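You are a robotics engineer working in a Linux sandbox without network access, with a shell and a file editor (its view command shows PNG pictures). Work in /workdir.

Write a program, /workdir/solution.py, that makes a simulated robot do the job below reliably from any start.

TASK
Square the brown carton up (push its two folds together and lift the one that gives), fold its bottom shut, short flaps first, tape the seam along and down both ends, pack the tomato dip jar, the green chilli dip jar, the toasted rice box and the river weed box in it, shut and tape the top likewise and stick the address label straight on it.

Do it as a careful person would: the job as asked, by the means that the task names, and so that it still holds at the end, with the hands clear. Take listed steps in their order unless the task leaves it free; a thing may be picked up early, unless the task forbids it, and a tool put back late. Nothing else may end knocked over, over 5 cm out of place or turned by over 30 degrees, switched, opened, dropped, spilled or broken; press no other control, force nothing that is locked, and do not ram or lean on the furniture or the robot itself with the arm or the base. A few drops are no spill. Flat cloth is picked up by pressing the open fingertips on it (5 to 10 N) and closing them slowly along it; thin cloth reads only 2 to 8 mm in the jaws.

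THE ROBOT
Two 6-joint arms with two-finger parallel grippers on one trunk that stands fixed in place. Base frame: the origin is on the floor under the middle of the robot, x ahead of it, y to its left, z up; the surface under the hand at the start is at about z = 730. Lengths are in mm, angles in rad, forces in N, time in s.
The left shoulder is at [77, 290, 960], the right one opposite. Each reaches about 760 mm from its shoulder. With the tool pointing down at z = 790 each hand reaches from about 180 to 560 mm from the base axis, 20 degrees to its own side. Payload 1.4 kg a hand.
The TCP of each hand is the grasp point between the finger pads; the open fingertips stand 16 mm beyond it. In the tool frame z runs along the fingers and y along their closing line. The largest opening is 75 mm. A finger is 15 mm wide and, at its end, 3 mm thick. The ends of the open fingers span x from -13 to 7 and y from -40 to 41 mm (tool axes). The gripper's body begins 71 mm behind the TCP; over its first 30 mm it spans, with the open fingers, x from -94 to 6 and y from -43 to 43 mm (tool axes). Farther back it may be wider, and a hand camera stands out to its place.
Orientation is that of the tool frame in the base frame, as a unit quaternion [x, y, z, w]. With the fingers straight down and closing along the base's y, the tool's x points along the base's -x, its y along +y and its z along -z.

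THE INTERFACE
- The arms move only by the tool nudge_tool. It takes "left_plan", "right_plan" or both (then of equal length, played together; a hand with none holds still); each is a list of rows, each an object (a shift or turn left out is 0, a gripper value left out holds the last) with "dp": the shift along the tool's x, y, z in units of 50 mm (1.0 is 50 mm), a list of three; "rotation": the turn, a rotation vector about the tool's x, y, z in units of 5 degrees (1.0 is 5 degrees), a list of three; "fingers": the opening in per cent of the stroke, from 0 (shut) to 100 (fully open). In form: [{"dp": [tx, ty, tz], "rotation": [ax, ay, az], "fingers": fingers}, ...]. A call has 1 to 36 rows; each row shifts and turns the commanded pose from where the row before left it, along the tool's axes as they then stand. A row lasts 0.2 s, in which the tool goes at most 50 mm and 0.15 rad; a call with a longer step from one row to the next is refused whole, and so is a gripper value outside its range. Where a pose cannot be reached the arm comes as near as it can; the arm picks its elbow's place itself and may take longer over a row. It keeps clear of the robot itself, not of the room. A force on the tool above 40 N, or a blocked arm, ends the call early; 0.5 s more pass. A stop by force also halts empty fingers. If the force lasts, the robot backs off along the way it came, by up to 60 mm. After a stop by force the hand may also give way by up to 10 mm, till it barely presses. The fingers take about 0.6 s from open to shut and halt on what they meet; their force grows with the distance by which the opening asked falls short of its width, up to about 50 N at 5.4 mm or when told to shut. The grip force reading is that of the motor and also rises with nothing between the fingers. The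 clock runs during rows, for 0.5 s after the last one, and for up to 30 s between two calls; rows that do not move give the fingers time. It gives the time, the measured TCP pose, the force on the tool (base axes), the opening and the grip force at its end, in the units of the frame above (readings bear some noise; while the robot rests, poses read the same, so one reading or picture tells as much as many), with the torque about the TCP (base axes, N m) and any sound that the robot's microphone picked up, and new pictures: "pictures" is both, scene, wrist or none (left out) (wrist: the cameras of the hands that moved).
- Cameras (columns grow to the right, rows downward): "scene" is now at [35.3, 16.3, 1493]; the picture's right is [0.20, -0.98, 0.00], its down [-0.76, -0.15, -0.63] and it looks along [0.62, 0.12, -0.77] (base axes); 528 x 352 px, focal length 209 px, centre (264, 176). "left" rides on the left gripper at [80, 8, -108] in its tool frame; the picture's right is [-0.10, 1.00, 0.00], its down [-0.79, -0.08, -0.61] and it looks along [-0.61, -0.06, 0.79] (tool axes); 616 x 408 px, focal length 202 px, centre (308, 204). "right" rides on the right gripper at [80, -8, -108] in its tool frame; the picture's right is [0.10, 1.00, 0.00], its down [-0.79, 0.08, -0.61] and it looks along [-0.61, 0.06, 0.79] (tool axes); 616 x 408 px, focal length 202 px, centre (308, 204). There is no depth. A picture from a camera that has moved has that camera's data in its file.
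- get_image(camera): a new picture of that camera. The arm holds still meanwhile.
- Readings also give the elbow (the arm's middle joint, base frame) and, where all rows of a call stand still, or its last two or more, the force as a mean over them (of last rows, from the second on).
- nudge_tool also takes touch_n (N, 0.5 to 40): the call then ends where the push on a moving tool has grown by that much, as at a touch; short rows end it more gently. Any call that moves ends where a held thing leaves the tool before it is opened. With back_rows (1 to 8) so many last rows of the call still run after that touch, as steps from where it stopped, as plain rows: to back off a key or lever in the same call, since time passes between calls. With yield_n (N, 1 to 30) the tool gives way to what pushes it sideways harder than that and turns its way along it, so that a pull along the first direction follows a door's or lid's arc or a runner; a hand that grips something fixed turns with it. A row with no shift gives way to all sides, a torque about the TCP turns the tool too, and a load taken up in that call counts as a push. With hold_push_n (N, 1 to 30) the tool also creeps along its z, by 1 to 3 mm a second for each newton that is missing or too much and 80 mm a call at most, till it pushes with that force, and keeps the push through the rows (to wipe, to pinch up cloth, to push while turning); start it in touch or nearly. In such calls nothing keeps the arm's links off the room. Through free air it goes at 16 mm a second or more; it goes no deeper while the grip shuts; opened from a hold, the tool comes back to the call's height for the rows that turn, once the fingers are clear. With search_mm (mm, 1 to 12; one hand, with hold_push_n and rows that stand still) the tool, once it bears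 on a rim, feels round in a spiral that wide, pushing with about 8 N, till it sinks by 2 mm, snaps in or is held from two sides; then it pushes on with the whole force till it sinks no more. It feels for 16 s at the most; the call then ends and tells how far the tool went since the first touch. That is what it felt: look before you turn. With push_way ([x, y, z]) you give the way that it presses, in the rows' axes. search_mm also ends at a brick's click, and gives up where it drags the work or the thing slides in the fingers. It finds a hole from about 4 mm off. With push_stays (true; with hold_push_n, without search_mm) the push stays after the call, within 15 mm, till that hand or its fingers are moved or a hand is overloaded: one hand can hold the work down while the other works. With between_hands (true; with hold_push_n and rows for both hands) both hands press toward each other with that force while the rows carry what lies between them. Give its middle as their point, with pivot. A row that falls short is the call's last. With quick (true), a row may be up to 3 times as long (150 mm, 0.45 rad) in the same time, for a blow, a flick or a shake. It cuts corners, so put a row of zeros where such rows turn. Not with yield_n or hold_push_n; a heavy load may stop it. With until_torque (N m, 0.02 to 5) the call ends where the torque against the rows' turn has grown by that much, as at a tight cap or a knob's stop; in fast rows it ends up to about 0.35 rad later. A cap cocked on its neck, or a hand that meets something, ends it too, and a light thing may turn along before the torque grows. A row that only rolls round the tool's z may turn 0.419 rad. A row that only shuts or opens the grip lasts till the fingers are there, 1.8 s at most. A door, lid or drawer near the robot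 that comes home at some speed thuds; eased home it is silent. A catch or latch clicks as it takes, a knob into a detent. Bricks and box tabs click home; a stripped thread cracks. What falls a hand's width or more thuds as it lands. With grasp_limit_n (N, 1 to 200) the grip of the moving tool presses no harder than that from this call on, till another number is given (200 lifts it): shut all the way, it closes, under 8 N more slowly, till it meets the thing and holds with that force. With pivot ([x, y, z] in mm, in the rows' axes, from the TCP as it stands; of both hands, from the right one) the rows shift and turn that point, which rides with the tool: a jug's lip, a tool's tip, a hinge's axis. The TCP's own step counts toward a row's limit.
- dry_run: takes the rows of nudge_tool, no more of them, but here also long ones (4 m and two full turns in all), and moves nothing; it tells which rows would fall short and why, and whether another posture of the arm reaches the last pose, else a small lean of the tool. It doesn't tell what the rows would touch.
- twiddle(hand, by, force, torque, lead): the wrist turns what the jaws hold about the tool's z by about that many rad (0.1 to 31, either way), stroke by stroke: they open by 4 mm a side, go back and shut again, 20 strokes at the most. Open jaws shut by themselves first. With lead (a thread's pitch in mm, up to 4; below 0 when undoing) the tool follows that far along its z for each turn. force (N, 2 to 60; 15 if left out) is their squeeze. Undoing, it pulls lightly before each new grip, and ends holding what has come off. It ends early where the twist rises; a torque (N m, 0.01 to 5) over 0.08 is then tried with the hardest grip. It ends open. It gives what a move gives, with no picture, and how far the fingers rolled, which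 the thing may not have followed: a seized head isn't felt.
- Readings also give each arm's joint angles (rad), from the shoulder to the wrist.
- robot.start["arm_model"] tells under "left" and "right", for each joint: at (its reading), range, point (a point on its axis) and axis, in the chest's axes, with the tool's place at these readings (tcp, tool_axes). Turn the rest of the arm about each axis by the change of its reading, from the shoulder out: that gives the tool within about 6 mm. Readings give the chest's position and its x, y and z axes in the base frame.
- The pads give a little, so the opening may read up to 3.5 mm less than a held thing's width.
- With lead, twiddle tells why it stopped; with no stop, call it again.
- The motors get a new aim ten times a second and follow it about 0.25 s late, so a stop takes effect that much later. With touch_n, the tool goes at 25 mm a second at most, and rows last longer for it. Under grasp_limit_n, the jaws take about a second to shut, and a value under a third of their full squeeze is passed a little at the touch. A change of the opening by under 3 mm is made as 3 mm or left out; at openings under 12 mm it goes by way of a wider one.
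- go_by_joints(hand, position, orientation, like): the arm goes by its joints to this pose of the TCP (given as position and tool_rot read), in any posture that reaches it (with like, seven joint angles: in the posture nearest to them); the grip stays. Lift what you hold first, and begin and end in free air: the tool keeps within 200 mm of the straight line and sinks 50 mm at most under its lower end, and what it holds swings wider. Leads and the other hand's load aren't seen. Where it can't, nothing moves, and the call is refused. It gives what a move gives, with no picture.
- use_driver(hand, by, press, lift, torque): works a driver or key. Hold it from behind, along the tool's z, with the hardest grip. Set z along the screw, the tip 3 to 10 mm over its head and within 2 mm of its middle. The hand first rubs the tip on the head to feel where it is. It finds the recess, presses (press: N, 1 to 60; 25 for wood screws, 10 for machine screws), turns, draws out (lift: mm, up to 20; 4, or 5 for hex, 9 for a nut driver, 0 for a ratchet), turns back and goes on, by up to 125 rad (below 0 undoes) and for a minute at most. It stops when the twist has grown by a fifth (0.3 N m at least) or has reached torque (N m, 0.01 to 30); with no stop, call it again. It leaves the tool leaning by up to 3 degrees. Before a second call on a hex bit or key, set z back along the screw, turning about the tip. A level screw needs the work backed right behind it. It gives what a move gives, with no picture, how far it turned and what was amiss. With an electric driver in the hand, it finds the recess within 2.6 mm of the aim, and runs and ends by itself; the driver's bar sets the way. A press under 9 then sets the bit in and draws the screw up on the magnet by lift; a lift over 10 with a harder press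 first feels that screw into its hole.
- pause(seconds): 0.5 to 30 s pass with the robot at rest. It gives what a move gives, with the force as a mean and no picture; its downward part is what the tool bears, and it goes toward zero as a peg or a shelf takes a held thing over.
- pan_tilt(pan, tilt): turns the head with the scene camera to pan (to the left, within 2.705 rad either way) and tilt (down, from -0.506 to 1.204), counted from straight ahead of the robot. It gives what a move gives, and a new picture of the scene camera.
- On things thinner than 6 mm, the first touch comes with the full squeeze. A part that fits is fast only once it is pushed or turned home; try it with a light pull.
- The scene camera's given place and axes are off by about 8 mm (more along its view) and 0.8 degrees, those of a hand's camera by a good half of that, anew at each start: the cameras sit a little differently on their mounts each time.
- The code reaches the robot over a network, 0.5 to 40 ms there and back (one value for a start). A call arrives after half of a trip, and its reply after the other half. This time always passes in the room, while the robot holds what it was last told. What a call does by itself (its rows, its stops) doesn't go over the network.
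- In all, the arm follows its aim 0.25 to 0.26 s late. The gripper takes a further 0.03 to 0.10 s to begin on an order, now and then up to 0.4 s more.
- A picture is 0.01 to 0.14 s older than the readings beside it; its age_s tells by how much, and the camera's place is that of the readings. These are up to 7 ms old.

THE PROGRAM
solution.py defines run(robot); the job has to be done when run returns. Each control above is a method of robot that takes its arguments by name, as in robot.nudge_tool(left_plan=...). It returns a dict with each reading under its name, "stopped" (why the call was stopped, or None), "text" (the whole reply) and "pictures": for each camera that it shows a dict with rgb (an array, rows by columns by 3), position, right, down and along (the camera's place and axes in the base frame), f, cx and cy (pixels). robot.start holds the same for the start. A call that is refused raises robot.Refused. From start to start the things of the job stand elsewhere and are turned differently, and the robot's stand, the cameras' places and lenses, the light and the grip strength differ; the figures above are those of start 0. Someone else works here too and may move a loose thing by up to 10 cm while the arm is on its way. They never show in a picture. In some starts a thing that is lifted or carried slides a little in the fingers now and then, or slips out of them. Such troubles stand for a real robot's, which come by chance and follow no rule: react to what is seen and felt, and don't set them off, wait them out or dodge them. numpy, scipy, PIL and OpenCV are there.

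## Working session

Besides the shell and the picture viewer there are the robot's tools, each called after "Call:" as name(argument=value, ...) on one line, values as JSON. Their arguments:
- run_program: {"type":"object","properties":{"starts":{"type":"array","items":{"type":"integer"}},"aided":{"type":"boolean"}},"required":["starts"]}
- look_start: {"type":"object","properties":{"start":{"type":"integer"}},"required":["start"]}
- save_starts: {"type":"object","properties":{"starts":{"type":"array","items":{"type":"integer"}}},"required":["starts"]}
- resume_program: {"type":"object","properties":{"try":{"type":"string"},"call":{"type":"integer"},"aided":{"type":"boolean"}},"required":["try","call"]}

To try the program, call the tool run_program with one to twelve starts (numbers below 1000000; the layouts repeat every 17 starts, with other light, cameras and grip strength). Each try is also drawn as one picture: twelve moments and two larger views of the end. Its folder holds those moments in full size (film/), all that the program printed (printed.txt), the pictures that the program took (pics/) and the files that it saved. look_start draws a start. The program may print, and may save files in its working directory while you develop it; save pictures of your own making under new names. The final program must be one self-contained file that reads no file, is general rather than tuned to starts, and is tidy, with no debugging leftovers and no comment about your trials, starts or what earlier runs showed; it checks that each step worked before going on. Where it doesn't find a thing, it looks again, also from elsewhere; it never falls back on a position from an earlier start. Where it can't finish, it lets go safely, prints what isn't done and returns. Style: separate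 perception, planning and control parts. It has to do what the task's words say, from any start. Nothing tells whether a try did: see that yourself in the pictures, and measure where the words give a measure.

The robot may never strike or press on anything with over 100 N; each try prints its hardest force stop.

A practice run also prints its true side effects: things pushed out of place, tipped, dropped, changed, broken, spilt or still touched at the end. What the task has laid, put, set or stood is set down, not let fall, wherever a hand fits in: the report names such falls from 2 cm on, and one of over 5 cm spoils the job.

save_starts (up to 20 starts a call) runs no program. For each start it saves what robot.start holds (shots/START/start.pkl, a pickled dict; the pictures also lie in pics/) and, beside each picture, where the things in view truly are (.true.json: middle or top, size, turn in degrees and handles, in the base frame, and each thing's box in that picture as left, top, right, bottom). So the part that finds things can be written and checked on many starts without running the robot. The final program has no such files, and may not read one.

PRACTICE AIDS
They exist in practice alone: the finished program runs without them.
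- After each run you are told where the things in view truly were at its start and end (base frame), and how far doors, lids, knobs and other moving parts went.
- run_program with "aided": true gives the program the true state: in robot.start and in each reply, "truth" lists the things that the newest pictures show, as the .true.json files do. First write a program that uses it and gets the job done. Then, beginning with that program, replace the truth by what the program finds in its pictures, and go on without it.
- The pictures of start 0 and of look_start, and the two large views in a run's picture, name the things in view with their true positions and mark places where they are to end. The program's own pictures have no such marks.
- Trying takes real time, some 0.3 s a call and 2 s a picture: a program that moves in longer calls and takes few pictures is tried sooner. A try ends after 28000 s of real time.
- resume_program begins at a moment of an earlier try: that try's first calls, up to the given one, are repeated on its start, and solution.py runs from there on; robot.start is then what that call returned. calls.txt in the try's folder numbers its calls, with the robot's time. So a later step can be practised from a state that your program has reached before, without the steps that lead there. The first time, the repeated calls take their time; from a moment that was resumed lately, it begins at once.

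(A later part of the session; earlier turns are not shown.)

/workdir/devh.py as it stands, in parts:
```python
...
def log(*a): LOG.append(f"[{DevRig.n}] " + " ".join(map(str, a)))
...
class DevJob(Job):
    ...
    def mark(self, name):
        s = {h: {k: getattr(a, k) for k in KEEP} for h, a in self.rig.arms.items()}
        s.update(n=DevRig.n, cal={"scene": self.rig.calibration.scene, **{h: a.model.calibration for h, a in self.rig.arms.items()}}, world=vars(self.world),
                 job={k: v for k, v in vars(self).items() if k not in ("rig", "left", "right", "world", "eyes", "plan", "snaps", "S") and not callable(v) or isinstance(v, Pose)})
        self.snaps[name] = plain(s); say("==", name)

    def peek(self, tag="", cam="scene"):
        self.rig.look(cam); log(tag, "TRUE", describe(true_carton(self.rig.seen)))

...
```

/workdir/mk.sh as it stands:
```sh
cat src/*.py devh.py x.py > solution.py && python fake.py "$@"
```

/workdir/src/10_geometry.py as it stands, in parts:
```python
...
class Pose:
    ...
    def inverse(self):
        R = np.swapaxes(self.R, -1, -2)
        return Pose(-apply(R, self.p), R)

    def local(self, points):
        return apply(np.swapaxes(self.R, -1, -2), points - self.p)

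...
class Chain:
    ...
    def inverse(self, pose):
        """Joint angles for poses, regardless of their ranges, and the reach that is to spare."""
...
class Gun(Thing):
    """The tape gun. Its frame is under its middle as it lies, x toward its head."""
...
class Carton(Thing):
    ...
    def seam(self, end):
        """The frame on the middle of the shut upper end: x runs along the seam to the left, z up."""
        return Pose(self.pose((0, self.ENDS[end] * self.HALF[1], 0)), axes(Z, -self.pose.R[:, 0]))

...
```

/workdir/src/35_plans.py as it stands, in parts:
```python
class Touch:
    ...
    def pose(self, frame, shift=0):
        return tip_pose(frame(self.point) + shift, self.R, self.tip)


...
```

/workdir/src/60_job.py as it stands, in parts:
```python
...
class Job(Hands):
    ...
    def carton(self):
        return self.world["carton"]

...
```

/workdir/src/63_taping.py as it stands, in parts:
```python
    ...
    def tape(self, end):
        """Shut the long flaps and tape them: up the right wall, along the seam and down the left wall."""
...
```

```bash
cd /workdir && cat src/50_hands.py src/45_eyes.py; cat devh.py
```

```text
class Hands:
    """The moves that all steps are made of."""

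    def __init__(self, rig):
        self.rig, self.left, self.right = rig, rig.left, rig.right
        self.world = World()
        self.eyes, self.plan = Eyes(rig, self.world), LabellingPlanner(self.world, rig.left, rig.right)

    def move(self, arm, way, **options):
        self.rig.move(**{arm.name: way}, **options)

    def move_all(self, ways, **options):
        self.rig.move(**{arm.name: way for arm, way in ways.items()}, **options)

    def bear(self, legs, **options):
        self.rig.bear(**{arm.name: leg for arm, leg in legs.items()}, **options)

    def go(self, arm, to, opening=None, **room):
        """Take a hand through free air to a pose or a posture."""
        q = to if isinstance(to, np.ndarray) else arm.model.inverse(to)[0]
        widest = arm.opening if opening is None else max(opening, arm.opening)
        if np.abs(q - arm.q_goal).max() < 0.01 and opening is None:
            return
        space = self.plan.space(arm, widest, **room)
        if arm.held is None:
            space.held = np.vstack([hand_balls(part * widest)[:FINGER_BALLS] for part in (0, 0.5)])
        way = space.route(arm.q_goal, q)
        self.move(arm, [Go(posture, opening) for posture in way], speed=230, spin=0.7)
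        if arm.adrift or np.abs(arm.q_goal - arm.q + arm.trim).max() > 0.02 or arm.trim.any():
            self.rig.anchor(arm)

    def park(self, *arms):
        for arm in arms:
            self.go(arm, Planner.PARKS[arm.name])

    def locate(self, thing, *arms, **options):
        """A thing as it is now. If it is not seen, the hands make way and then look for it themselves."""
        seen = self.eyes.find(thing, *arms, **options)
        idle = [arm for arm in (self.right, self.left) if not arm.busy]
        if not seen and idle:
            self.park(*idle)
            seen = self.eyes.find(thing, **options)
        for arm in idle * (not seen):
            for q in self.plan.lookouts(arm, thing.pose.p, 2, (220, 380), 30):
                self.go(arm, q)
                seen = seen or self.eyes.find(thing, arm, **options)
            self.park(arm)
            if seen:
                break
        if not seen:
            raise Trouble(f"the {thing.name} was not found")
        return seen

    def approach(self, name, plan, **options):
        """Bring hands to their places before a thing, anew if it is then seen elsewhere.

        The plan takes the thing and gives what was chosen, and a function that gives for
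        the thing a waypoint for each hand. Returns the thing and what was chosen."""
        for _ in range(4):
            thing = self.world[name]
            chosen, hover = plan(thing)
            legs = hover(thing)
            self.park(*[arm for arm in (self.left, self.right) if arm not in legs and not arm.busy])
            for arm, leg in legs.items():
                self.go(arm, leg.to, leg.opening)
            goals = [arm.q_goal for arm in legs]
            seen = self.locate(thing, *legs, **options)
            length, angle = thing.pose.gap(seen.pose)
            if length < 14 and angle < 0.14 and all(arm.q_goal is q for arm, q in zip(legs, goals)):
                self.move_all(hover(seen), speed=80)
                self.rig.settle(*legs)
                return seen, chosen
        raise Trouble(f"the {name} does not stay in its place")

    def drag(self, start, goal, touches, force):
        """Press fingertips on a thing that they hover over, and lead its frame from a start to a goal."""
        def legs(frame, height, pushes):
            return {arm.name: Go(touch.pose(frame, height * Z), push=pushes[arm], at=touch.tip) for arm, touch in touches.items()}
        weight = {arm: -force * Z for arm in touches}
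        self.rig.move(**legs(start, 0, {arm: 0 * Z for arm in touches}), speed=50)
        self.rig.bear(**legs(start, 0, weight))
        count = 1 + int(max(norm(goal(touch.point) - start(touch.point)) for touch in touches.values()) / 30)
        frames = [slide(start, goal, part) for part in np.linspace(0, 1, count + 1)]
        friction = dict.fromkeys(touches, 0.4 * force)
        for before, after in zip(frames, frames[1:]):
            ways = {arm: unit(after(touch.point) - before(touch.point) + 1e-6 * X) for arm, touch in touches.items()}
            self.rig.move(**legs(after, 0, {arm: weight[arm] + friction[arm] * ways[arm] for arm in touches}), speed=80)
            for arm, touch in touches.items():
                friction[arm] = np.clip(friction[arm] + 0.7 * arm.error(touch.tip) @ ways[arm], 0, force)
        self.rig.bear(**{arm.name: Go(arm.pose, push=0 * Z, at=touch.tip) for arm, touch in touches.items()})
        self.move_all({arm: arm.goal.moved(30 * Z) for arm in touches})

    def grasp(self, thing, hold):
        """Close in on a thing that the hand hovers before, and grip it."""
        arm, pose = hold.arm, thing.pose * hold.pose
        self.move(arm, pose.backed(20), speed=110)
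        self.rig.settle(arm, within=1.5, tries=1)
        self.move(arm, pose, speed=60)
        self.rig.grip(arm, 0, grasp_limit_n=thing.SQUEEZE)

    def pick(self, thing, hold):
        arm = hold.arm
        self.grasp(thing, hold)
        if abs(arm.width - thing.GIRTH) > 8:
            self.release(hold)
            raise Trouble(f"the grip missed the {thing.name}")
        arm.take(thing, Hold(arm, hold.pose, min(hold.opening, 64), hold.way_in))
        del self.world.things[thing.name]
        self.move(arm, arm.pose.moved(30 * Z), speed=80)

    def set_down(self, arm, goal, height=30):
        """Carry what a hand holds to a pose and let it go there."""
        thing, hold = arm.holds
        pose = goal * hold.settled(0.5)
        self.go(arm, pose.moved(height * Z))
        self.rig.settle(arm, within=1.5)
        self.move(arm, pose.moved(-3 * Z), speed=50)
        arm.load, arm.trim = (0.0, np.zeros(3)), np.zeros(6)
        self.move(arm, pose)
        self.release(hold)
        return self.world.put(thing.at(goal))

    def lift_off(self, arm, touch):
        """Ease a pressing fingertip and raise it."""
        self.bear({arm: Go(arm.pose, push=0 * Z, at=touch.tip)})
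        self.move(arm, arm.goal.moved(30 * Z))

    def release(self, hold):
        arm = hold.arm
        self.rig.grip(arm, hold.opening)
        arm.holds, arm.held, arm.trim = None, None, np.zeros(6)
        self.move(arm, arm.goal.backed(hold.way_in), speed=110)

    def grip_card(self, hold):
        self.rig.grip(hold.arm, 0, grasp_limit_n=Carton.SQUEEZE)
        if not 1.0 < hold.arm.width < 6:
            self.release(hold)
            raise Trouble("the grip missed the flap")
        hold.arm.holds = (self.world["carton"], hold)


class Eyes:
    """Takes pictures and keeps the world up to date with them."""
    HEAD = ((-0.25, 0.95), (0.3, 0.85), (-0.8, 1.0))

    def __init__(self, rig, world):
        self.rig, self.world = rig, world

    def screened(self, views, name):
        for view in views:
            view.screens = self.world.solids("table", "surroundings", "label feeder", name)
        return views

    def allowed(self, name):
        """A test for places at which a thing of that name may be."""
        others = self.world.solids("table", "surroundings", "carton", name)
        return lambda point: self.world.table.in_use(point) and (
            name == "address label" or distance(others, vec(*point[:2], TABLE + 20)) > 0)

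    def search(self, view, thing):
        fit = search(self.screened([view], thing.name)[0], thing, self.allowed(thing.name))
        return fit and fit.thing

    def fit(self, views, thing, spread=leeway(10, 6), reach=20):
        """The thing near where it is thought to be, or None."""
        fit = Fit(self.screened(views, thing.name), thing, spread, reach)
        return fit if fit.quality > 0.6 and fit.count > 10 else None

    def find(self, thing, *arms, spread=leeway(10, 6)):
        """A thing as some hands' cameras and the scene camera show it now, or None."""
        views = [self.rig.look(arm.name) for arm in arms]
        fit = self.fit(views, thing, spread) if views and not isinstance(thing, Carton) else None
        if fit is None or fit.count < 25:
            views.append(self.rig.look("scene"))
            fit = self.fit(views, thing, spread)
        for view in views[::-1] * (fit is None):
            guess = self.search(view, thing)
            fit = guess and self.fit(views, guess, spread)
            if fit:
                break
        return fit and self.world.put(fit.thing)

    def check_grip(self, arm):
        """See how a thing has slid in the fingers. Tells whether it was seen there."""
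        thing, hold = arm.holds
        if abs(arm.width - thing.GIRTH) > 10:
            raise Trouble(f"the {thing.name} slipped out of the fingers")
        arm.held = None
        views = [self.rig.look(arm.name), self.rig.look("scene")]
        expected = Gripped(thing, hold.pose, arm.pose)
        fit = self.fit(views, expected, thing.SLIP, 14)
        arm.take(thing.at((fit.thing if fit else expected).pose), hold)
        return fit is not None

    def taped_share(self, camera, end, side):
        """The part of an end's seam (side 0), or of its tail on the right (-1) or the left (1) wall, that shows tape.

        Tape is less blue than the card beside it, in any light."""
        view = self.rig.look(camera)
        fit = self.fit([view], self.world["carton"], leeway(4, 2), 10)
        seam = (fit.thing if fit else self.world["carton"]).seam(end)
        x, y, z = grid([side * Carton.HALF[0]], (-12, 12), range(-12, -37, -8)) if side else grid(range(-90, 91, 10), (-12, 12), [0])
        track, beside = seam(np.column_stack([x, y, z])), seam(np.column_stack([x, 4 * y, z]))
        seen, warmth = view.sees(track) & view.sees(beside), -np.diff(view.chroma())[..., 0]
        if seen.mean() < 0.5:
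            raise Trouble("the tape could not be seen")
        track, beside = (view.sample(warmth, view.project(points[seen])[0]) for points in (track, beside))
        return np.mean(track - np.median(beside) > 0.17)

    def find_table(self):
        """Find the table and what can be seen on it. Returns the picture."""
        for pan, tilt in self.HEAD:
            self.rig.call("pan_tilt", pan=pan, tilt=tilt)
            view = self.rig.look("scene")
            try:
                self.world.set_table(Table(view))
            except Trouble:
                continue
            for kind in (Carton(), Gun(), Label(), *GOODS):
                self.discover(view, kind)
            return view
        raise Trouble("the table was not found")

    def discover(self, view, kind):
        thing = self.search(view, kind)
        if isinstance(thing, Carton):
            thing = right_way_round(view, thing)
        if isinstance(thing, Label):
            thing = thing.at(thing.pose * Pose(R=rz(180 * (thing.pose.R[:, 1] @ self.world.table.pose.R[:, 0] < 0))))
            self.world.put(thing.feeder())
        return thing and self.world.put(thing)

    def calibrate(self, first, views):
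        """Calibrate with the things that stayed put from a first scene picture to now. False if the carton did not."""
        last, things = self.rig.look("scene"), []
        for name in ("carton", "tape gun", "address label", *[good.name for good in GOODS]):
            fits = [name in self.world.things and self.fit([view], self.world[name]) for view in (first, last)]
            if all(fits) and np.all(np.less(fits[0].thing.pose.gap(fits[1].thing.pose), (4, 0.1))):
                things.append(self.world[name])
            elif name == "carton":
                return False
        views, before = [first, *views], first.pose
        first.screens = []
        if len(self.rig.calibration.fit(views, things[:1], 18)) < 0.6 * len(views):
            return False
        for thing in things[1:]:
            thing.pose = Pose(first.at_height(first.project(thing.pose.p, before)[0], thing.pose.p[2]), thing.pose.R)
        for doubt in (5, 2):
            self.rig.calibration.fit(views, things, doubt)
        if "address label" in self.world.things:
            self.world.put(self.world["address label"].feeder())
        for arm in self.rig.arms.values():
            arm.q_goal = arm.model.true_joints(arm.q_command)
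        return True


# ---------------------------------------------------------------- dev only
import pickle, os, sys, time, traceback
np.set_printoptions(precision=1, suppress=True, linewidth=200)
KEEP = ("command", "q_command", "q_goal", "lead", "push", "trim", "fingers", "load", "held", "holds", "adrift", "told_fingers", "read_pose", "q_read", "force", "width")
LOG, ARMS = [], {}


def plain(o):
    if isinstance(o, Arm): return ("Arm", o.name)
    if isinstance(o, Pose): return ("Pose", o.p.copy(), o.R.copy())
    if isinstance(o, dict): return {k: plain(v) for k, v in o.items()}
    if isinstance(o, (list, tuple)): return type(o)(plain(v) for v in o)
    if hasattr(o, "__dict__") and type(o).__name__ in globals(): return ("Obj", type(o).__name__, plain(vars(o)))
    return copy.deepcopy(o)


def unplain(o):
    if isinstance(o, tuple) and o and isinstance(o[0], str):
        if o[0] == "Arm": return ARMS[o[1]]
        if o[0] == "Pose": return Pose(o[1], o[2])
        if o[0] == "Obj":
            x = object.__new__(globals()[o[1]]); vars(x).update(unplain(o[2])); return x
    if isinstance(o, dict): return {k: unplain(v) for k, v in o.items()}
    if isinstance(o, (list, tuple)): return type(o)(unplain(v) for v in o)
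    return o


def log(*a): LOG.append(f"[{DevRig.n}] " + " ".join(map(str, a)))
def say(*a): log(*a); print(LOG[-1])


def describe(t):
    if t is None: return "None"
    o = f"{t.name[:6]} {t.pose.p.round(0)} yaw {heading(t.pose.R[:, 0]):.0f}"
    if isinstance(t, Carton):
        o += f" Y{(100 * t.pose.R[:, 1]).round(0)} sh {t.shear:.0f} " + " ".join(f"{w[0].upper()}{e[0]}={a:.0f}" for (w, e), a in t.flaps.items() if abs(a) > 2.5)
    return o


def true_carton(seen):
    T = {tuple(k.split()[2:4]): t for k, t in seen.items() if k.startswith("brown carton") and "inside" not in k}
    if len(T) < 3: return None
    c = Carton(Pose(), 90)
    for k, t in T.items():
        if k in c.flaps: c.flaps[k] = t["now"]
        if k[1:] == ("wall",): c.shear = 180 - t["now"] if k[0] == "back" else t["now"]
    P = c.panels(); A = [P[k or ("front", "wall")].pose.p for k in T]; B = [t["centre"] for t in T.values()]
    for k, t in T.items():
        if k in c.flaps: A.append(c.flap(*k).p); B.append(t["pivot"])
    A, B = np.array(A), np.array(B, float)
    R = Rotation.align_vectors(B - B.mean(0), A - A.mean(0))[0].as_matrix()
    return c.at(Pose(B.mean(0) - R @ A.mean(0), R))


class DevRig(Rig):
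    n = 0

    def __init__(self, robot):
        super().__init__(robot); ARMS.update(self.arms); self.views, self.seen = [], {}

    def call(self, control, **k):
        r = super().call(control, **k); DevRig.n += 1; self.last = r
        if r.get("truth"): self.seen = {t["name"]: t for t in r["truth"]}
        for l in r["text"].split("\n"):
            if l and not l.startswith(("stopped", "taken", "time", "left_", "right_", "chest", "head", "pictures", "left joints", "right joints", "truth")) and "so far" not in l: log("   >>", l[:200])
        if r.get("stopped"): log("   STOP", r["stopped"][:200])
        return r

    def play(self, steps, options):
        try: super().play(steps, options)
        finally: log("    ", *[f"{a.name[0].upper()} {a.pose(FINGERTIP).round(0)} lag{(a.goal(FINGERTIP) - a.pose(FINGERTIP)).round(0)}" + f" p{a.push.round(0)} F{a.force.round(0)}" * bool(a.push.any()) + f" w{a.width:.1f}" + f" J{np.abs(a.q_command - a.q_read).max():.2f}@{np.abs(a.q_command - a.q_read).argmax()}" * bool(np.abs(a.q_command - a.q_read).max() > .11) for a in steps])

    def look(self, camera):
        v = super().look(camera)
        self.views.append(plain(dict({k: x for k, x in vars(v).items() if k != "cache"}, n=self.n, truth=self.last.get("truth"))))
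        return v


class DevJob(Job):
    def __init__(self, robot):
        real, self.snaps = robot.start, {}
        self.S = int(os.getcwd().split("start")[-1].split("/")[0]) if "start" in os.getcwd() else START
        if RESUME:
            self.snaps = pickle.load(open(f"/workdir/runs/{RESUME[0].replace('*', str(self.S))}/snaps.pkl", "rb"))
            robot.start = self.snaps["start"]
        self.snaps["start"] = robot.start
        super().__init__(DevRig(robot)); robot.start = real
        if RESUME:
            s = unplain(self.snaps[RESUME[1]]); DevRig.n = s["n"]
            self.snaps = {k: v for k, v in self.snaps.items() if k == "start" or v["n"] <= s["n"]}
            for h, a in self.rig.arms.items(): vars(a).update(s[h]); a.model.calibration = s["cal"][h]
            self.rig.calibration.scene = s["cal"]["scene"]; vars(self.world).update(s["world"]); vars(self).update(s["job"])
        find = self.eyes.find

        def logged(thing, *arms, **k):
            seen = find(thing, *arms, **k); t = ""
            if isinstance(thing, Carton): t = describe(true_carton(self.rig.seen))
            else: t = [(v["centre"], v["yaw"], v["tilt"]) for n, v in self.rig.seen.items() if n.endswith(thing.name)]
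            log("find", [a.name for a in arms], describe(seen), "| moved", seen and (seen.pose.p - thing.pose.p).round(0), "| TRUE", t)
            return seen
        self.eyes.find = logged

    def mark(self, name):
        s = {h: {k: getattr(a, k) for k in KEEP} for h, a in self.rig.arms.items()}
        s.update(n=DevRig.n, cal={"scene": self.rig.calibration.scene, **{h: a.model.calibration for h, a in self.rig.arms.items()}}, world=vars(self.world),
                 job={k: v for k, v in vars(self).items() if k not in ("rig", "left", "right", "world", "eyes", "plan", "snaps", "S") and not callable(v) or isinstance(v, Pose)})
        self.snaps[name] = plain(s); say("==", name)

    def peek(self, tag="", cam="scene"):
        self.rig.look(cam); log(tag, "TRUE", describe(true_carton(self.rig.seen)))

    def save(self):
        pickle.dump(self.snaps, open("snaps.pkl", "wb")); pickle.dump(self.rig.views, open("views.pkl", "wb"))
        open("log.txt", "w").write("\n".join(LOG) + "\n"); print("calls", DevRig.n)


def _trace(cls, *names):
    for name in names:
        def wrapped(self, *a, _f=getattr(cls, name), _n=name, **k):
            t = time.process_time(); r = _f(self, *a, **k)
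            log("plan", _n, f"{time.process_time() - t:.1f}s", brief(r)); return r
        setattr(cls, name, wrapped)


def brief(r):
    if isinstance(r, Pose): return f"<{r.p.round(0)} x{(100 * r.R[:, 0]).round(0)} z{(100 * r.R[:, 2]).round(0)}>"
    if isinstance(r, Hold): return f"Hold({r.arm.name} {brief(r.pose)} {r.opening})"
    if isinstance(r, Touch): return f"Touch({r.point} z{(100 * r.R[:, 2]).round(0)} x{(100 * r.R[:, 0]).round(0)})"
    if isinstance(r, Fold): return f"Fold({r.wall} {r.along} z{(100 * r.R[:, 2]).round(0)} x{(100 * r.R[:, 0]).round(0)})"
    if isinstance(r, Stroke): return f"Stroke({brief(r.hold)} {r.last[0][2]})"
    if isinstance(r, dict): return " ".join(brief(v) for v in r.values())
    if isinstance(r, (list, tuple)): return " ".join(brief(v) for v in r)
    return str(r)


_trace(ClosingPlanner, "crease", "fold", "flap_turn", "shutting")
_trace(PackingPlanner, "packing", "staging")
_trace(LabellingPlanner, "label_grip", "dab")
_trace(Eyes, "taped_share", "check_grip")
_trace(TapingPlanner, "stroke", "gun_turn", "steadying")
_trace(Planner, *[n for n, f in vars(Planner).items() if callable(f) and not isinstance(f, staticmethod) and n not in
                  ("__init__", "other", "space", "lookouts", "press", "picks", "free_spots", "fold_demands", "squaring_room", "work_room", "pick_demand", "carry", "stopovers", "tipping")])


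def run(robot):
    j = DevJob(robot)
    try: main(j)
    except Exception as e:
        log(traceback.format_exc()); say("!!", repr(e), *[f"{f.name}:{f.lineno}" for f in traceback.extract_tb(e.__traceback__)[2:]])
        j.snaps["fail"] = dict(n=DevRig.n, world=plain(vars(j.world)))
    finally: j.save()


RESUME = None
START = 5
```

```bash
cd /workdir && grep -n "plan steadying" runs/102_start5/log.txt runs/097_start5/log.txt | cut -c1-100; awk '/plan steadying/{f=1} f{print; n++} n>34{exit}' runs/102_start5/log.txt | cut -c1-200 | sed 's/  */ /g' | awk 'NR%2==1 || /heard/'; echo; awk '/plan steadying/{f=1} f{print; n++} n>30{exit}' runs/097_start5/log.txt | cut -c1-200 | sed 's/  */ /g' | awk 'NR%2==1 || /heard/'; grep "TRUE carton" runs/102_start5/log.txt | tail -3 | sed 's/.*TRUE//'; cat src/36_closing.py | tail -25; tail -32 src/62_closing.py
```

```text
runs/102_start5/log.txt:134:[877] plan steadying 0.5s Touch([ 50. -30.   0.] z[ -6. -97. -24.] x[-80
runs/097_start5/log.txt:3:[380] plan steadying 0.3s Touch([ 50. -10.   0.] z[-13. -88. -45.] x[ 23. 
[877] plan steadying 0.5s Touch([ 50. -30. 0.] z[ -6. -97. -24.] x[-80. 19. -56.])
[879] L [ 466. -126. 838.] lag[-4. 2. -5.] p[ 0. 0. -10.] F[-0. -1. 9.] w23.2 J0.14@3 R [ 622. -291. 947.] lag[0. 1. 7.] w21.8
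[881] L [ 466. -125. 837.] lag[-4. 2. -4.] p[ 0. -1. -10.] F[-2. -1. 8.] w23.2 J0.13@3 R [ 621. -291. 946.] lag[1. 2. 7.] p[-1. 1. 0.] F[ 0. -1. -4.] w21.8
[883] L [ 466. -126. 838.] lag[-4. 2. -5.] p[ 1. -1. -10.] F[-0. -0. 9.] w23.2 J0.12@3 R [ 621. -291. 947.] lag[1. 2. 7.] p[-1. 2. 0.] F[ 3. -2. -4.] w21.8
[885] L [ 464. -126. 837.] lag[-2. 2. -3.] p[ 1. -2. -10.] F[-3. 2. 8.] w23.2 R [ 622. -292. 948.] lag[-0. 2. 6.] p[-2. 2. 0.] F[ 2. -2. -4.] w21.8
[887] >> heard: rip
[888] L [ 464. -125. 836.] lag[-2. 2. -3.] p[ 2. -2. -10.] F[-3. 2. 9.] w23.2 R [ 623. -292. 949.] lag[-1. 2. 5.] p[-3. 3. 1.] F[-1. -4. -6.] w21.8 J0.14@4
[890] L [ 464. -125. 836.] lag[-2. 1. -3.] p[ 3. -3. -10.] F[-2. 2. 9.] w23.2 R [ 623. -292. 950.] lag[-1. 2. 3.] p[-3. 4. 1.] F[ 3. -5. -4.] w21.8 J0.16@4
[891] >> heard: rip, snap, rip
[891] L [ 463. -124. 835.] lag[-1. 1. -2.] p[ 3. -3. -10.] F[-3. 3. 9.] w23.4 R [ 623. -291. 974.] lag[-1. 2. 3.] p[-3. 4. 1.] F[ 1. -4. -6.] w21.8 J0.16@4
[892] >> heard: rip
[892] L [ 464. -125. 835.] lag[-2. 1. -2.] p[ 3. -3. -10.] F[-1. 2. 10.] w23.4 R [ 623. -291. 1006.] lag[-1. 1. -5.] p[-3. 4. 1.] F[-0. -2. -6.] w21.8 J0.16@4
[894] L [ 465. -125. 836.] lag[-3. 2. -3.] p[ 2. -2. -10.] F[-1. 1. 11.] w23.4 R [ 624. -290. 1004.] lag[-2. 0. -3.] p[-2. 3. 1.] F[ 2. -2. -5.] w21.8 J0.11@4
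[896] L [ 467. -125. 838.] lag[-4. 1. -4.] p[ 1. -1. -10.] F[1. 0. 8.] w23.4 J0.12@3 R [ 622. -288. 1002.] lag[-0. -2. -1.] p[-1. 1. 0.] F[-1. -1. -5.] w21.8
[898] L [ 466. -126. 838.] lag[-4. 2. -5.] p[ 0. 0. -10.] F[-0. -0. 10.] w23.4 J0.15@3 R [ 621. -290. 997.] lag[1. 1. 4.] w21.8
[900] L [ 466. -126. 838.] lag[-4. 3. -5.] p[ 0. 0. -10.] F[ 0. -0. 10.] w23.4 J0.15@3 R [ 606. -274. 1032.] lag[1. 2. 6.] w21.8
[902] >> heard: rip
[903] L [ 466. -126. 838.] lag[-4. 3. -5.] p[ 0. -0. -10.] F[ 1. -0. 9.] w23.4 J0.15@3 R [ 605. -268. 1028.] lag[ 2. -4. -2.] p[-1. 1. -4.] F[0. 0. 1.] w21.8
[904] >> heard: rip
[904] L [ 466. -125. 838.] lag[-4. 2. -5.] p[ 0. -0. -10.] F[ 2. -2. 8.] w23.4 J0.15@3 R [ 604. -266. 1028.] lag[ 3. -6. -2.] p[-1. 1. -6.] F[ 2. -2. 4.] w21.8
[905] >> heard: rip
[905] L [ 466. -125. 838.] lag[-4. 2. -5.] p[ 0. -0. -10.] F[ 2. -2. 9.] w23.4 J0.15@3 R [ 575. -230. 1032.] lag[-0. -3. -3.] p[-1. 1. -6.] F[ 2. -1. 5.] w21.8

[380] plan steadying 0.3s Touch([ 50. -10. 0.] z[-13. -88. -45.] x[ 23. 42. -88.])
[381] roller [-146. -3. -59.] goal [-145. 0. -60.]
[382] roller [-121. -0. -62.] goal [-121. -0. -60.]
[384] L [ 473. -117. 911.] lag[-2. 3. -4.] p[ 0. -1. -10.] F[-1. 1. 9.] w23.6 R [ 627. -287. 1031.] lag[-1. -0. -0.] p[-1. 1. 0.] F[ 2. -1. -4.] w21.8
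[386] L [ 473. -117. 911.] lag[-2. 2. -4.] p[ 1. -1. -10.] F[-1. 1. 9.] w23.6 R [ 628. -287. 1031.] lag[-2. 0. 0.] p[-1. 2. 0.] F[ 2. -2. -4.] w21.8
[388] L [ 472. -117. 911.] lag[-2. 3. -4.] p[ 1. -2. -10.] F[-1. 0. 9.] w23.6 R [ 628. -288. 1032.] lag[-2. 1. -1.] p[-2. 3. 0.] F[ 1. -3. -5.] w21.8
[390] L [ 472. -116. 910.] lag[-1. 2. -3.] p[ 2. -2. -10.] F[-3. 3. 8.] w23.6 R [ 629. -288. 1033.] lag[-3. 1. -2.] p[-3. 3. 0.] F[ 3. -4. -4.] w21.8
[392] L [ 470. -117. 909.] lag[ 0. 2. -3.] p[ 2. -3. -10.] F[-4. 4. 8.] w23.6 R [ 629. -289. 1034.] lag[-3. 2. -3.] p[-3. 4. 0.] F[ 4. -4. -4.] w21.8
[393] >> heard: rip
[393] roller [-128. -1. -41.] goal [-121. 0. -36.]
[394] >> heard: rip
[394] L [ 471. -116. 910.] lag[-0. 2. -3.] p[ 2. -3. -10.] F[-3. 3. 10.] w23.6 R [ 627. -290. 1081.] lag[-1. 3. -3.] p[-3. 4. 1.] F[-1. -3. -6.] w21.8
[395] L [ 471. -117. 911.] lag[-1. 2. -4.] p[ 2. -2. -10.] F[-1. 2. 10.] w23.6 R [ 626. -289. 1083.] lag[ 1. 2. -5.] p[-3. 3. 1.] F[ 1. -3. -4.] w21.8
[397] L [ 472. -117. 911.] lag[-2. 2. -5.] p[ 1. -1. -10.] F[-0. 1. 9.] w23.6 R [ 626. -287. 1081.] lag[ 0. 0. -3.] p[-1. 2. 0.] F[-3. -0. -6.] w21.8
[399] L [ 474. -117. 912.] lag[-4. 2. -5.] p[ 0. 0. -10.] F[-0. 0. 11.] w23.6 R [ 625. -287. 1082.] lag[ 1. -0. -3.] w21.8
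[400] L [ 474. -117. 912.] lag[-4. 2. -6.] p[ 0. 0. -10.] F[ 0. -0. 11.] w23.6 R [ 627. -288. 1120.] lag[ 0. -1. -4.] w21.8
[401] L [ 474. -117. 912.] lag[-4. 2. -6.] p[ 0. 0. -10.] F[-0. -1. 9.] w23.6 R [ 612. -268. 1114.] lag[-0. -0. 1.] w21.8
 carton [ 499. -161.  780.] yaw -51 Y[ -0.  -0. 100.] sh 89 Ft=49 Rb=90 Rt=88 Bt=48 Lt=88
 carton [ 497. -160.  780.] yaw -51 Y[  0.   0. 100.] sh 89 Ft=49 Rb=90 Rt=88 Bt=48 Lt=88
 carton [ 497. -160.  780.] yaw -51 Y[ -0.   0. 100.] sh 89 Ft=90 Rb=90 Rt=90 Bb=90 Bt=90 Lt=90
                          other=self.left.balls([turned.flap(far, end) * self.left.holds[1].pose]))
            demands.append(Demand(space, [folds.pose(carton, target)], 10, 0.2))
        row = choose(f"fold the {wall} flap", demands, cost)
        return Fold(wall, end, along[row], R[row])

    def flap_turn(self, wall, end):
        """The left hand's hold on the left end of a long flap, by which it turns the flap down."""
        carton = self.world["carton"].folded({("left", end): 60})
        slant, flip = grid(range(60, 91, 5), (0, 180))
        grips = self.flap_grips(self.leftward(wall, end) * 85, -self.leftward(wall, end) * slant, flip, 60)
        way = [carton.flap(wall, end, angle) * grips for angle in (None, 42, self.TURNED)]
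        demands = [Demand(self.space(self.left, 30, put=[carton], other=None), [way[0].backed(55), way[0]], 6, 0.15),
                   Demand(self.space(self.left, 20, skip=[carton.name], other=None), way + [way[1].backed(55)], 10, 0.15)]
        return Hold(self.left, grips[choose("turn a long flap down", demands, np.abs(slant - 85) / 60)], 30, 55)

    def shutting(self, end):
        """The left hand's fingertips astride the seam, where they hold both long flaps down."""
        seam = self.world["carton"].seam(end)
        along, lean = grid((55, 70), range(30, 61, 5))
        R = seam.R @ axes(np.column_stack([-sin(lean), 0 * lean, -cos(lean)]), X)
        touch = Touch(np.column_stack([along, 0 * along, 0 * along]), R, vec(6.5, 0, 16))
        shut = self.world["carton"].folded({(wall, end): 90 for wall in Carton.HINGE})
        demand = Demand(self.space(self.left, 60, touch=[shut], other=None), [touch.pose(seam, h * Z) for h in (75, 0)])
        row = choose("hold the flaps shut", [demand], np.abs(lean - 45) / 100 + along / 500)
        return Touch(touch.point[row], R[row], touch.tip)
        return hold

    def turn_flap(self, hold, wall, end, angle, weight=4.5):
        """Turn a gripped flap about its hinge, with some weight on it to keep the carton in place."""
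        carton, now = self.carton, self.carton.gripped_at(wall, end, hold.arm.goal)
        grip = carton.flap(wall, end, now).inverse() * hold.arm.goal
        self.move(hold.arm, [Go(carton.flap(wall, end, step) * grip, push=-weight * Z, at=0 * Z)
                             for step in np.linspace(now, angle, 5)[1:]], speed=40, spin=0.22)
        self.world.put(carton.folded({(wall, end): angle}))

    def let_flap_go(self, hold, wall, end):
        self.turn_flap(hold, wall, end, Carton.rest_after(self.carton.flaps[wall, end]), 0.0)
        self.release(Hold(hold.arm, hold.pose, 24, hold.way_in))

    def shut_flaps(self, end):
        """Press both long flaps down with the left hand's open fingers, and keep them down."""
        def plan(carton):
            touch = self.plan.shutting(end)
            return touch, lambda carton: {self.left: Go(touch.pose(carton.seam(end), 75 * Z), 75)}

        carton, touch = self.approach("carton", plan, spread=Carton.LOOSE)
        arm, seam, opening = self.left, carton.seam(end), 75
        for _ in range(16):
            height = seam.local(arm.pose(touch.tip))[2]
            if height < 9:
                self.bear({arm: Go(touch.pose(seam), 24, self.plan.holding(0 * Z), touch.tip)}, speed=70)
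                self.world.put(carton.folded({(wall, end): 90 for wall in Carton.HINGE}))
                return touch
            opening = min(opening, np.interp(height, (4, 14, 24, 32, 38), (24, 32, 46, 60, 75)))
            push = arm.push + 0.9 * arm.error(touch.tip)
            self.move(arm, Go(touch.pose(seam, (height - 14) * Z), opening, push * min(1, 10.5 / norm(push)), touch.tip), speed=70)
        raise Trouble("the long flaps did not go down")
```

```bash
cd /workdir && cat lib.py | head -40; grep -n "class Gun" -A32 src/10_geometry.py; grep -n "class Gripped" -A22 src/10_geometry.py; tail -3 runs/104_start5/calls.txt | cut -c1-300; ls runs/104_start5 runs/104_start5/pics | head -30
```

```text
import glob,pickle,sys,time,json,warnings
warnings.filterwarnings('ignore')
exec(''.join(open(f).read() for f in sorted(glob.glob('/workdir/src/*.py')))+open('/workdir/devh.py').read())
def views(run):
    out=[]
    for d in pickle.load(open(glob.glob(f'/workdir/runs/{run}*/views.pkl')[0],'rb')):
        v=object.__new__(View); v.screens=[]; vars(v).update(unplain(d)); v.cache={}; out.append(v)
    return out
def job(run,mark):
    """a Job in the state of a run's mark, without a robot"""
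    global RESUME
    RESUME=(glob.glob(f'/workdir/runs/{run}*')[0].split('/')[-1],mark)
    class R: start=None
    return DevJob(R())
def rect(v,F,xr,yr,z=0,sc=3,g=20):
    """picture of view v on plane z of frame F; x right, y up"""
    xs=np.arange(xr[0],xr[1],1/sc); ys=np.arange(yr[1],yr[0],-1/sc)
    P=np.stack([*np.meshgrid(xs,ys),np.full((len(ys),len(xs)),z)],-1)
    uv=(v.project(F(P))[0]-.5).astype(np.float32)
    im=cv2.remap(np.ascontiguousarray(v.rgb[...,::-1]),uv[...,0],uv[...,1],cv2.INTER_CUBIC)
    if not g: return im
    ov=im.copy()
    for x in range(int(np.ceil(xr[0]/g))*g,int(xr[1]),g):
        u=int((x-xr[0])*sc); cv2.line(ov,(u,0),(u,im.shape[0]),(0,255,255),1); cv2.putText(im,str(x),(u+1,10),0,.35,(255,0,0))
    for y in range(int(np.ceil(yr[0]/g))*g,int(yr[1]),g):
        u=int((yr[1]-y)*sc); cv2.line(ov,(0,u),(im.shape[1],u),(0,255,255),1); cv2.putText(im,str(y),(0,u-1),0,.35,(255,0,0))
    return cv2.addWeighted(ov,.25,im,.75,0)
def draw(f,i=0,sc=2,pad=15):
    s=f.sightings[i]; im=cv2.resize(s.view.rgb[...,::-1],None,fx=sc,fy=sc,interpolation=cv2.INTER_CUBIC)
    for p,g,fo,t in zip(s.pixels,s.good,s.found,s.pixels+s.shifts[:,None]*s.normals):
        cv2.circle(im,tuple(((p*sc-.5)*4).astype(int).tolist()),4,(0,255,255) if g else (0,0,255) if fo else (255,0,0),-1,cv2.LINE_AA,2)
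    if not len(s.pixels): return im
    lo=np.maximum(s.pixels.min(0)-pad,0)*sc; hi=(s.pixels.max(0)+pad)*sc
    return im[int(lo[1]):int(hi[1]),int(lo[0]):int(hi[0])]
def sheet(ims,cols,w,h,out='/workdir/pics/a.png'):
    o=[]
    for im in ims:
        k=min(w/im.shape[1],h/im.shape[0]); im=cv2.resize(np.ascontiguousarray(im),None,fx=k,fy=k,interpolation=cv2.INTER_AREA if k<1 else cv2.INTER_CUBIC)[:h,:w]; c=np.zeros((h,w,3),np.uint8); c[:im.shape[0],:im.shape[1]]=im; o.append(c)
    o+=[o[0]*0]*(-len(o)%cols); cv2.imwrite(out,np.vstack([np.hstack(o[i:i+cols]) for i in range(0,len(o),cols)]))
def world(s):
472:class Gun(Thing):
473-    """The tape gun. Its frame is under its middle as it lies, x toward its head."""
474-    ROLLER, ROLLER_RADIUS = vec(141, -50, 29), 12.0
475-    GIRTH, WEIGHT, BALANCE = 22.0, 4.3, vec(30, -5, 25)
476-    ROLL, HANDLE = vec(38, 10, 29), vec(-86.5, -17, 29)
477-
478-    def __init__(self):
479-        shape = [Solid(Pose(self.ROLL), (105, 105, 56), True), Solid(Pose(self.HANDLE), (134, 22, 36)),
480-                 Solid(Pose(self.ROLLER), (24, 24, 56), True), Solid(Pose((118, -26, 29), rz(-55)), (50, 20, 56)),
481-                 Solid(Pose((0, -3, 3)), (70, 50, 6))]
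482-        marks = [Solid(Pose(self.ROLL + (0, 0, 25)), (73, 73, 1), True), Solid(Pose(self.HANDLE), (127.5, 17.5, 29.5))]
483-        super().__init__("tape gun", shape, ["red"], marks, turns=range(0, 360, 8))
484-
485-
486-class Carton(Thing):
487-    """The carton. Its frame lies in the middle of the squared walls: x runs from the
488-    left wall to the right, y from the bottom to the top, z from front to back."""
489-    LENGTH, WIDTH, CARD, FLAP = 210.0, 150.0, 3.5, 75.0
490-    HINGE = {"front": 48.0, "right": 44.5, "back": 48.0, "left": 44.5}
491-    ENDS = {"bottom": -1, "top": 1}
492-    HALF = vec(LENGTH / 2 + CARD, 48 + CARD / 2, WIDTH / 2 + CARD)
493-    FLAT, WEIGHT = 2.1, 1.0
494-    taped = ()
495-
496-    def __init__(self, pose=on_table(0, 0, 0, HALF[2] + 2.2), shear=FLAT):
497-        self.name, self.paints, self.turns = "carton", ["card", "tape"], range(0, 180, 6)
498-        self.pose, self.shear = pose, shear
499-        self.flaps = {(wall, end): 0.0 for wall in self.HINGE for end in self.ENDS}
500-
501-    def folded(self, flaps=(), shear=None):
502-        other = copy.copy(self)
503-        other.flaps, other.shear = {**self.flaps, **dict(flaps)}, self.shear if shear is None else shear
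504-        return other
423:class Gripped(Thing):
424-    """A thing in a hand. It shifts and turns along the tool's axes."""
425-
426-    def __init__(self, thing, grip, tool):
427-        super().__init__(thing.name, thing.shape, thing.paints, thing.marks)
428-        self.pose, self.tool = tool * grip.inverse(), tool
429-
430-    def changed(self, change):
431-        return self.at(self.tool * twisted(Pose(), change) * self.tool.inverse() * self.pose)
432-
433-
434-class Jar(Thing):
435-    def __init__(self, name, paint):
436-        super().__init__(name, [Solid(Pose((0, 0, 33)), (52, 52, 66), True)], [paint],
437-                         [Solid(Pose((0, 0, 58.5)), (43.5, 43.5, 15), True)], turns=[0])
438-
439-
440-class Packet(Thing):
441-    """A small box. A white print, so many mm long, parts its paint."""
442-    PRINT, SQUEEZE, GIRTH = 50.0, 12.0, 42.0
443-
444-    def __init__(self, name, paint, size):
445-        middle = Pose((0, 0, size[2] / 2))
905 1089.6 s nudge_tool
906 1090.6 s nudge_tool
907 1091.7 s nudge_tool
runs/104_start5:
calls.txt
film
film.png
log.txt
pics
printed.txt
snaps.pkl
solution.py
views.pkl

runs/104_start5/pics:
910_scene.json
910_scene.png
913_right.json
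913_right.png
926_left.json
926_left.png
927_scene.json
927_scene.png
949_right.json
949_right.png
950_scene.json
950_scene.png
```

```bash
cd /workdir && cat > x.py <<'E'
RESUME=('102_start*','folded2')
def main(j):
    bear=j.rig.bear
    def peeking(**k):
        bear(**k)
        if j.right.holds and 'right' in k:
            j.peek(); g=j.rig.seen.get('red tape gun'); th,h=j.right.holds; G=j.right.pose*h.pose.inverse()
            log('gun',g and np.array(g['centre'])-G((0,0,29)), 'roller',j.carton.seam('top').local(G(Gun.ROLLER)))
    j.rig.bear=peeking
    j.tape('top'); j.mark('taped2')
E
./mk.sh 2>&1 | tail -3
```

```text
5 4s ok calls 969
```

Call:
resume_program(try="102_start5", call=840, aided=true)

```text
start 5: the program ran to its end; ended at 1087 s after 72 calls; force stops 0; side effects: carton back top is still touched; carton front top is still touched; ct gun is still touched; picture: runs/105_start5/film.png
truly, at the start (base frame, mm): brown carton middle [442.0, -131.0, 732.0], turned -83.0 degrees; tomato dip jar middle [474.0, 133.0, 763.0], turned -75.0 degrees; brown carton inside top [400.0, -136.0, 808.0], turned -83.0 degrees; green chilli dip jar middle [381.0, 132.0, 763.0], turned -157.0 degrees; toasted rice box middle [627.0, 25.0, 750.0], turned 73.0 degrees; river weed box middle [582.0, 121.0, 747.0], turned -123.0 degrees; address label middle [736.0, 132.0, 805.0], turned -97.0 degrees; brown carton left bottom flap middle [356.0, -112.0, 738.0], turned to 0.0 degrees (shut 90.0, open 0.0); brown carton front bottom flap middle [356.0, -142.0, 732.0], turned to 0.0 degrees (shut 90.0, open 0.0); brown carton left wall middle [438.0, -101.0, 738.0], turned to 2.0 degrees (shut 90.0, open 0.0); brown carton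 back bottom flap middle [376.0, -291.0, 741.0], turned to 0.0 degrees (shut 90.0, open 0.0); black die middle [516.0, 440.0, 742.0], turned -90.0 degrees; brass die middle [516.0, 360.0, 742.0], turned -90.0 degrees; brown carton back wall middle [461.0, -280.0, 741.0], turned to 178.0 degrees (shut 90.0, open 0.0); brown carton left top flap middle [520.0, -91.0, 738.0], turned to 0.0 degrees (shut 90.0, open 0.0); brown carton front top flap middle [528.0, -120.0, 732.0], turned to 0.0 degrees (shut 90.0, open 0.0)
truly, at the end (base frame, mm): brown carton middle [542.0, -97.0, 780.0], turned -52.0 degrees; address label middle [736.0, 132.0, 805.0], turned -97.0 degrees; brown carton left top flap middle [441.0, -90.0, 824.0], turned to 90.0 degrees (shut 90.0, open 0.0); brown carton front top flap middle [512.0, -120.0, 828.0], turned to 90.3 degrees (shut 90.0, open 0.0); brown carton back top flap middle [453.0, -170.0, 828.0], turned to 90.3 degrees (shut 90.0, open 0.0); red tape gun middle [594.0, -304.0, 936.0], turned 176.0 degrees; brown carton left wall middle [417.0, -61.0, 780.0], turned to 88.6 degrees (shut 90.0, open 0.0); brown carton right top flap middle [523.0, -200.0, 824.0], turned to 90.0 degrees (shut 90.0, open 0.0); brown carton back wall middle [422.0, -193.0, 780.0], turned to 91.4 degrees (shut 90.0, open 0.0); brown carton right wall middle [547.0, -230.0, 780.0], turned to 88.6 degrees (shut 90.0, open 0.0); carton leaflet middle [897.0, -211.0, 863.0], turned -89.0 degrees; label feeder middle [761.0, 128.0, 767.0], turned -97.0 degrees; copper die middle [516.0, 280.0, 742.0], turned -90.0 degrees; hand wheel middle [611.0, 280.0, 737.0], turned -90.0 degrees
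truly, parts that move: brown carton left bottom flap turns from 90 (shut) to 0 (open) degrees: 0 at the start, 0 to 0 on the way, 0 at the end; brown carton front bottom flap turns from 90 (shut) to 0 (open) degrees: 0 at the start, 0 to 0 on the way, 0 at the end; brown carton left wall turns from 90 (shut) to 0 (open) degrees: 2 at the start, 2 to 88.6 on the way, 88.6 at the end; brown carton back bottom flap turns from 90 (shut) to 0 (open) degrees: 0 at the start, 0 to 0 on the way, 0 at the end; brown carton back wall turns from 90 (shut) to 0 (open) degrees: 178 at the start, 91.4 to 178 on the way, 91.4 at the end; brown carton left top flap turns from 90 (shut) to 0 (open) degrees: 0 at the start, 0 to 90 on the way, 90 at the end; brown carton front top flap turns from 90 (shut) to 0 (open) degrees: 0 at the start, 0 to 90.3 on the way, 90.3 at the end; brown carton back top flap turns from 90 (shut) to 0 (open) degrees: 47.7 at the start, 47.7 to 90.3 on the way, 90.3 at the end
[912] !! Trouble('the roller left its way') tape:2842 lead_gun:2871 roll:2896
calls 912
```

```bash
cd /workdir && grep -n "TRUE\|gun " runs/105_start5/log.txt | cut -c1-170 | tail -24; awk '/plan steadying/{f=1} f{print; n++} n>34{exit}' runs/105_start5/log.txt | grep " L " | cut -c1-200 | sed 's/  */ /g' | awk 'NR%2==1'
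```

```text
3:[843] find ['right'] tape g [ 564. -458.  730.] yaw 40 | moved [-0.  0.  0.] | TRUE [([572.0, -454.0, 759.0], 40.0, 0)]
14:[855] find ['left'] carton [ 495. -162.  778.] yaw -50 Y[  1.   0. 100.] sh 90 Fb=90 Ft=50 Rb=90 Rt=77 Bb=90 Bt=48 Lb=90 Lt=79 | moved [-0.  2. -4.] | TRUE carton [ 49
37:[878]  TRUE carton [ 499. -161.  780.] yaw -51 Y[  0.   0. 100.] sh 89 Ft=90 Rt=90 Bt=90 Lt=90
38:[878] gun [ 4.3 -0.6  0.9] roller [-146.6   -3.2  -53.8]
40:[880]  TRUE carton [ 499. -161.  780.] yaw -51 Y[  0.   0. 100.] sh 89 Ft=90 Rt=90 Bt=90 Lt=90
41:[880] gun [ 4.9 -1.6 -0.6] roller [-120.4    0.2  -60.8]
54:[892]  TRUE carton [ 481. -144.  780.] yaw -52 Y[  0.   0. 100.] sh 89 Ft=90 Rt=90 Bt=90 Lt=90
55:[892] gun [ 2.   1.3 -0.1] roller [-99.9   4.6 -60.7]
58:[894]  TRUE carton [ 481. -144.  780.] yaw -52 Y[  0.   0. 100.] sh 89 Ft=90 Rt=90 Bt=90 Lt=90
59:[894] gun [ 1.5  1.5 -1.3] roller [-100.5    4.4  -35.6]
62:[896]  TRUE carton [ 481. -144.  780.] yaw -52 Y[  0.   0. 100.] sh 89 Ft=90 Rt=90 Bt=90 Lt=90
63:[896] gun [ 0.7  1.5 -0.4] roller [-100.8    4.3   -9.7]
69:[902]  TRUE carton [ 481. -144.  780.] yaw -52 Y[  0.   0. 100.] sh 89 Ft=90 Rt=90 Bt=90 Lt=90
70:[902] gun [4.4 0.5 0.5] roller [-117.4   -2.   -10.6]
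72:[904]  TRUE carton [ 481. -144.  780.] yaw -52 Y[  0.   0. 100.] sh 89 Ft=90 Rt=90 Bt=90 Lt=90
73:[904] gun [ 2.4  1.6 -0.2] roller [-123.1   -4.1   28.3]
75:[906]  TRUE carton [ 481. -144.  780.] yaw -52 Y[  0.   0. 100.] sh 89 Ft=90 Rt=90 Bt=90 Lt=90
76:[906] gun [ 3.7 -0.4 -0.4] roller [-94.8  -0.   23.1]
78:[908]  TRUE carton [ 481. -144.  780.] yaw -52 Y[  0.   0. 100.] sh 89 Ft=90 Rt=90 Bt=90 Lt=90
79:[908] gun [ 3.5 -0.3  0.3] roller [-94.3   0.3  10.8]
83:[912]  TRUE carton [ 481. -144.  780.] yaw -52 Y[  0.   0. 100.] sh 89 Ft=90 Rt=90 Bt=90 Lt=90
84:[912] gun [3.6 1.5 0.6] roller [-101.1   31.1  -24.3]
[877] L [ 468. -127. 838.] lag[-4. 4. -6.] p[ 0. 0. -10.] F[-0. 0. 11.] w23.6 J0.15@3 R [ 640. -311. 963.] lag[-1. 0. -7.] w21.8
[881] L [ 468. -128. 838.] lag[-4. 4. -6.] p[ 0. -0. -10.] F[-1. -0. 12.] w23.6 J0.14@3 R [ 622. -291. 954.] lag[ 1. -1. 2.] p[-0. 0. 0.] F[ 2. -1. -4.] w21.8
[883] L [ 467. -128. 838.] lag[-3. 4. -6.] p[ 1. -1. -10.] F[-1. 1. 11.] w23.6 J0.12@3 R [ 624. -290. 954.] lag[-0. -2. 2.] p[-1. 1. 0.] F[ 5. -2. -3.] w21.8
[885] L [ 469. -129. 838.] lag[-5. 6. -5.] p[ 1. -1. -10.] F[ 0. -0. 8.] w23.6 J0.13@3 R [ 623. -291. 957.] lag[-0. -1. -0.] p[-2. 2. 0.] F[ 2. -2. -4.] w21.8
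[887] L [ 471. -131. 837.] lag[-8. 8. -5.] p[ 2. -2. -10.] F[ 0. -0. 9.] w23.6 J0.12@3 R [ 624. -291. 956.] lag[-1. -0. -0.] p[-2. 3. 0.] F[ 3. -3. -4.] w21.8
[889] L [ 472. -132. 837.] lag[-8. 9. -5.] p[ 2. -2. -10.] F[ 0. -1. 7.] w23.6 J0.12@3 R [ 624. -292. 956.] lag[-1. 1. -0.] p[-3. 3. 0.] F[-1. -2. -5.] w21.8 J0.13@4
[891] L [ 474. -133. 837.] lag[-10. 10. -5.] p[ 3. -3. -10.] F[-1. 0. 8.] w23.6 J0.11@3 R [ 615. -284. 952.] lag[ 8. -8. 4.] p[-3. 4. 0.] F[ 2. -3. -6.] w21.8 J0.14@4
[895] L [ 473. -133. 837.] lag[-10. 10. -5.] p[ 3. -3. -10.] F[-0. -0. 8.] w23.6 J0.11@3 R [ 615. -284. 1003.] lag[ 8. -8. 0.] p[-3. 4. 0.] F[ 0. -3. -5.] w21.8 J0.14@4
[898] L [ 474. -133. 839.] lag[-10. 9. -6.] p[ 2. -2. -10.] F[ 2. -2. 9.] w23.6 J0.14@3 R [ 613. -283. 1001.] lag[10. -9. 3.] p[-2. 3. 0.] F[-2. -0. -6.] w21.8
[900] L [ 472. -130. 839.] lag[-8. 7. -7.] p[ 1. -1. -10.] F[ 1. -1. 9.] w23.6 J0.16@3 R [ 616. -282. 1002.] lag[ 7. -10. 2.] p[-1. 1. 0.] F[ 0. 0. -5.] w21.8
```

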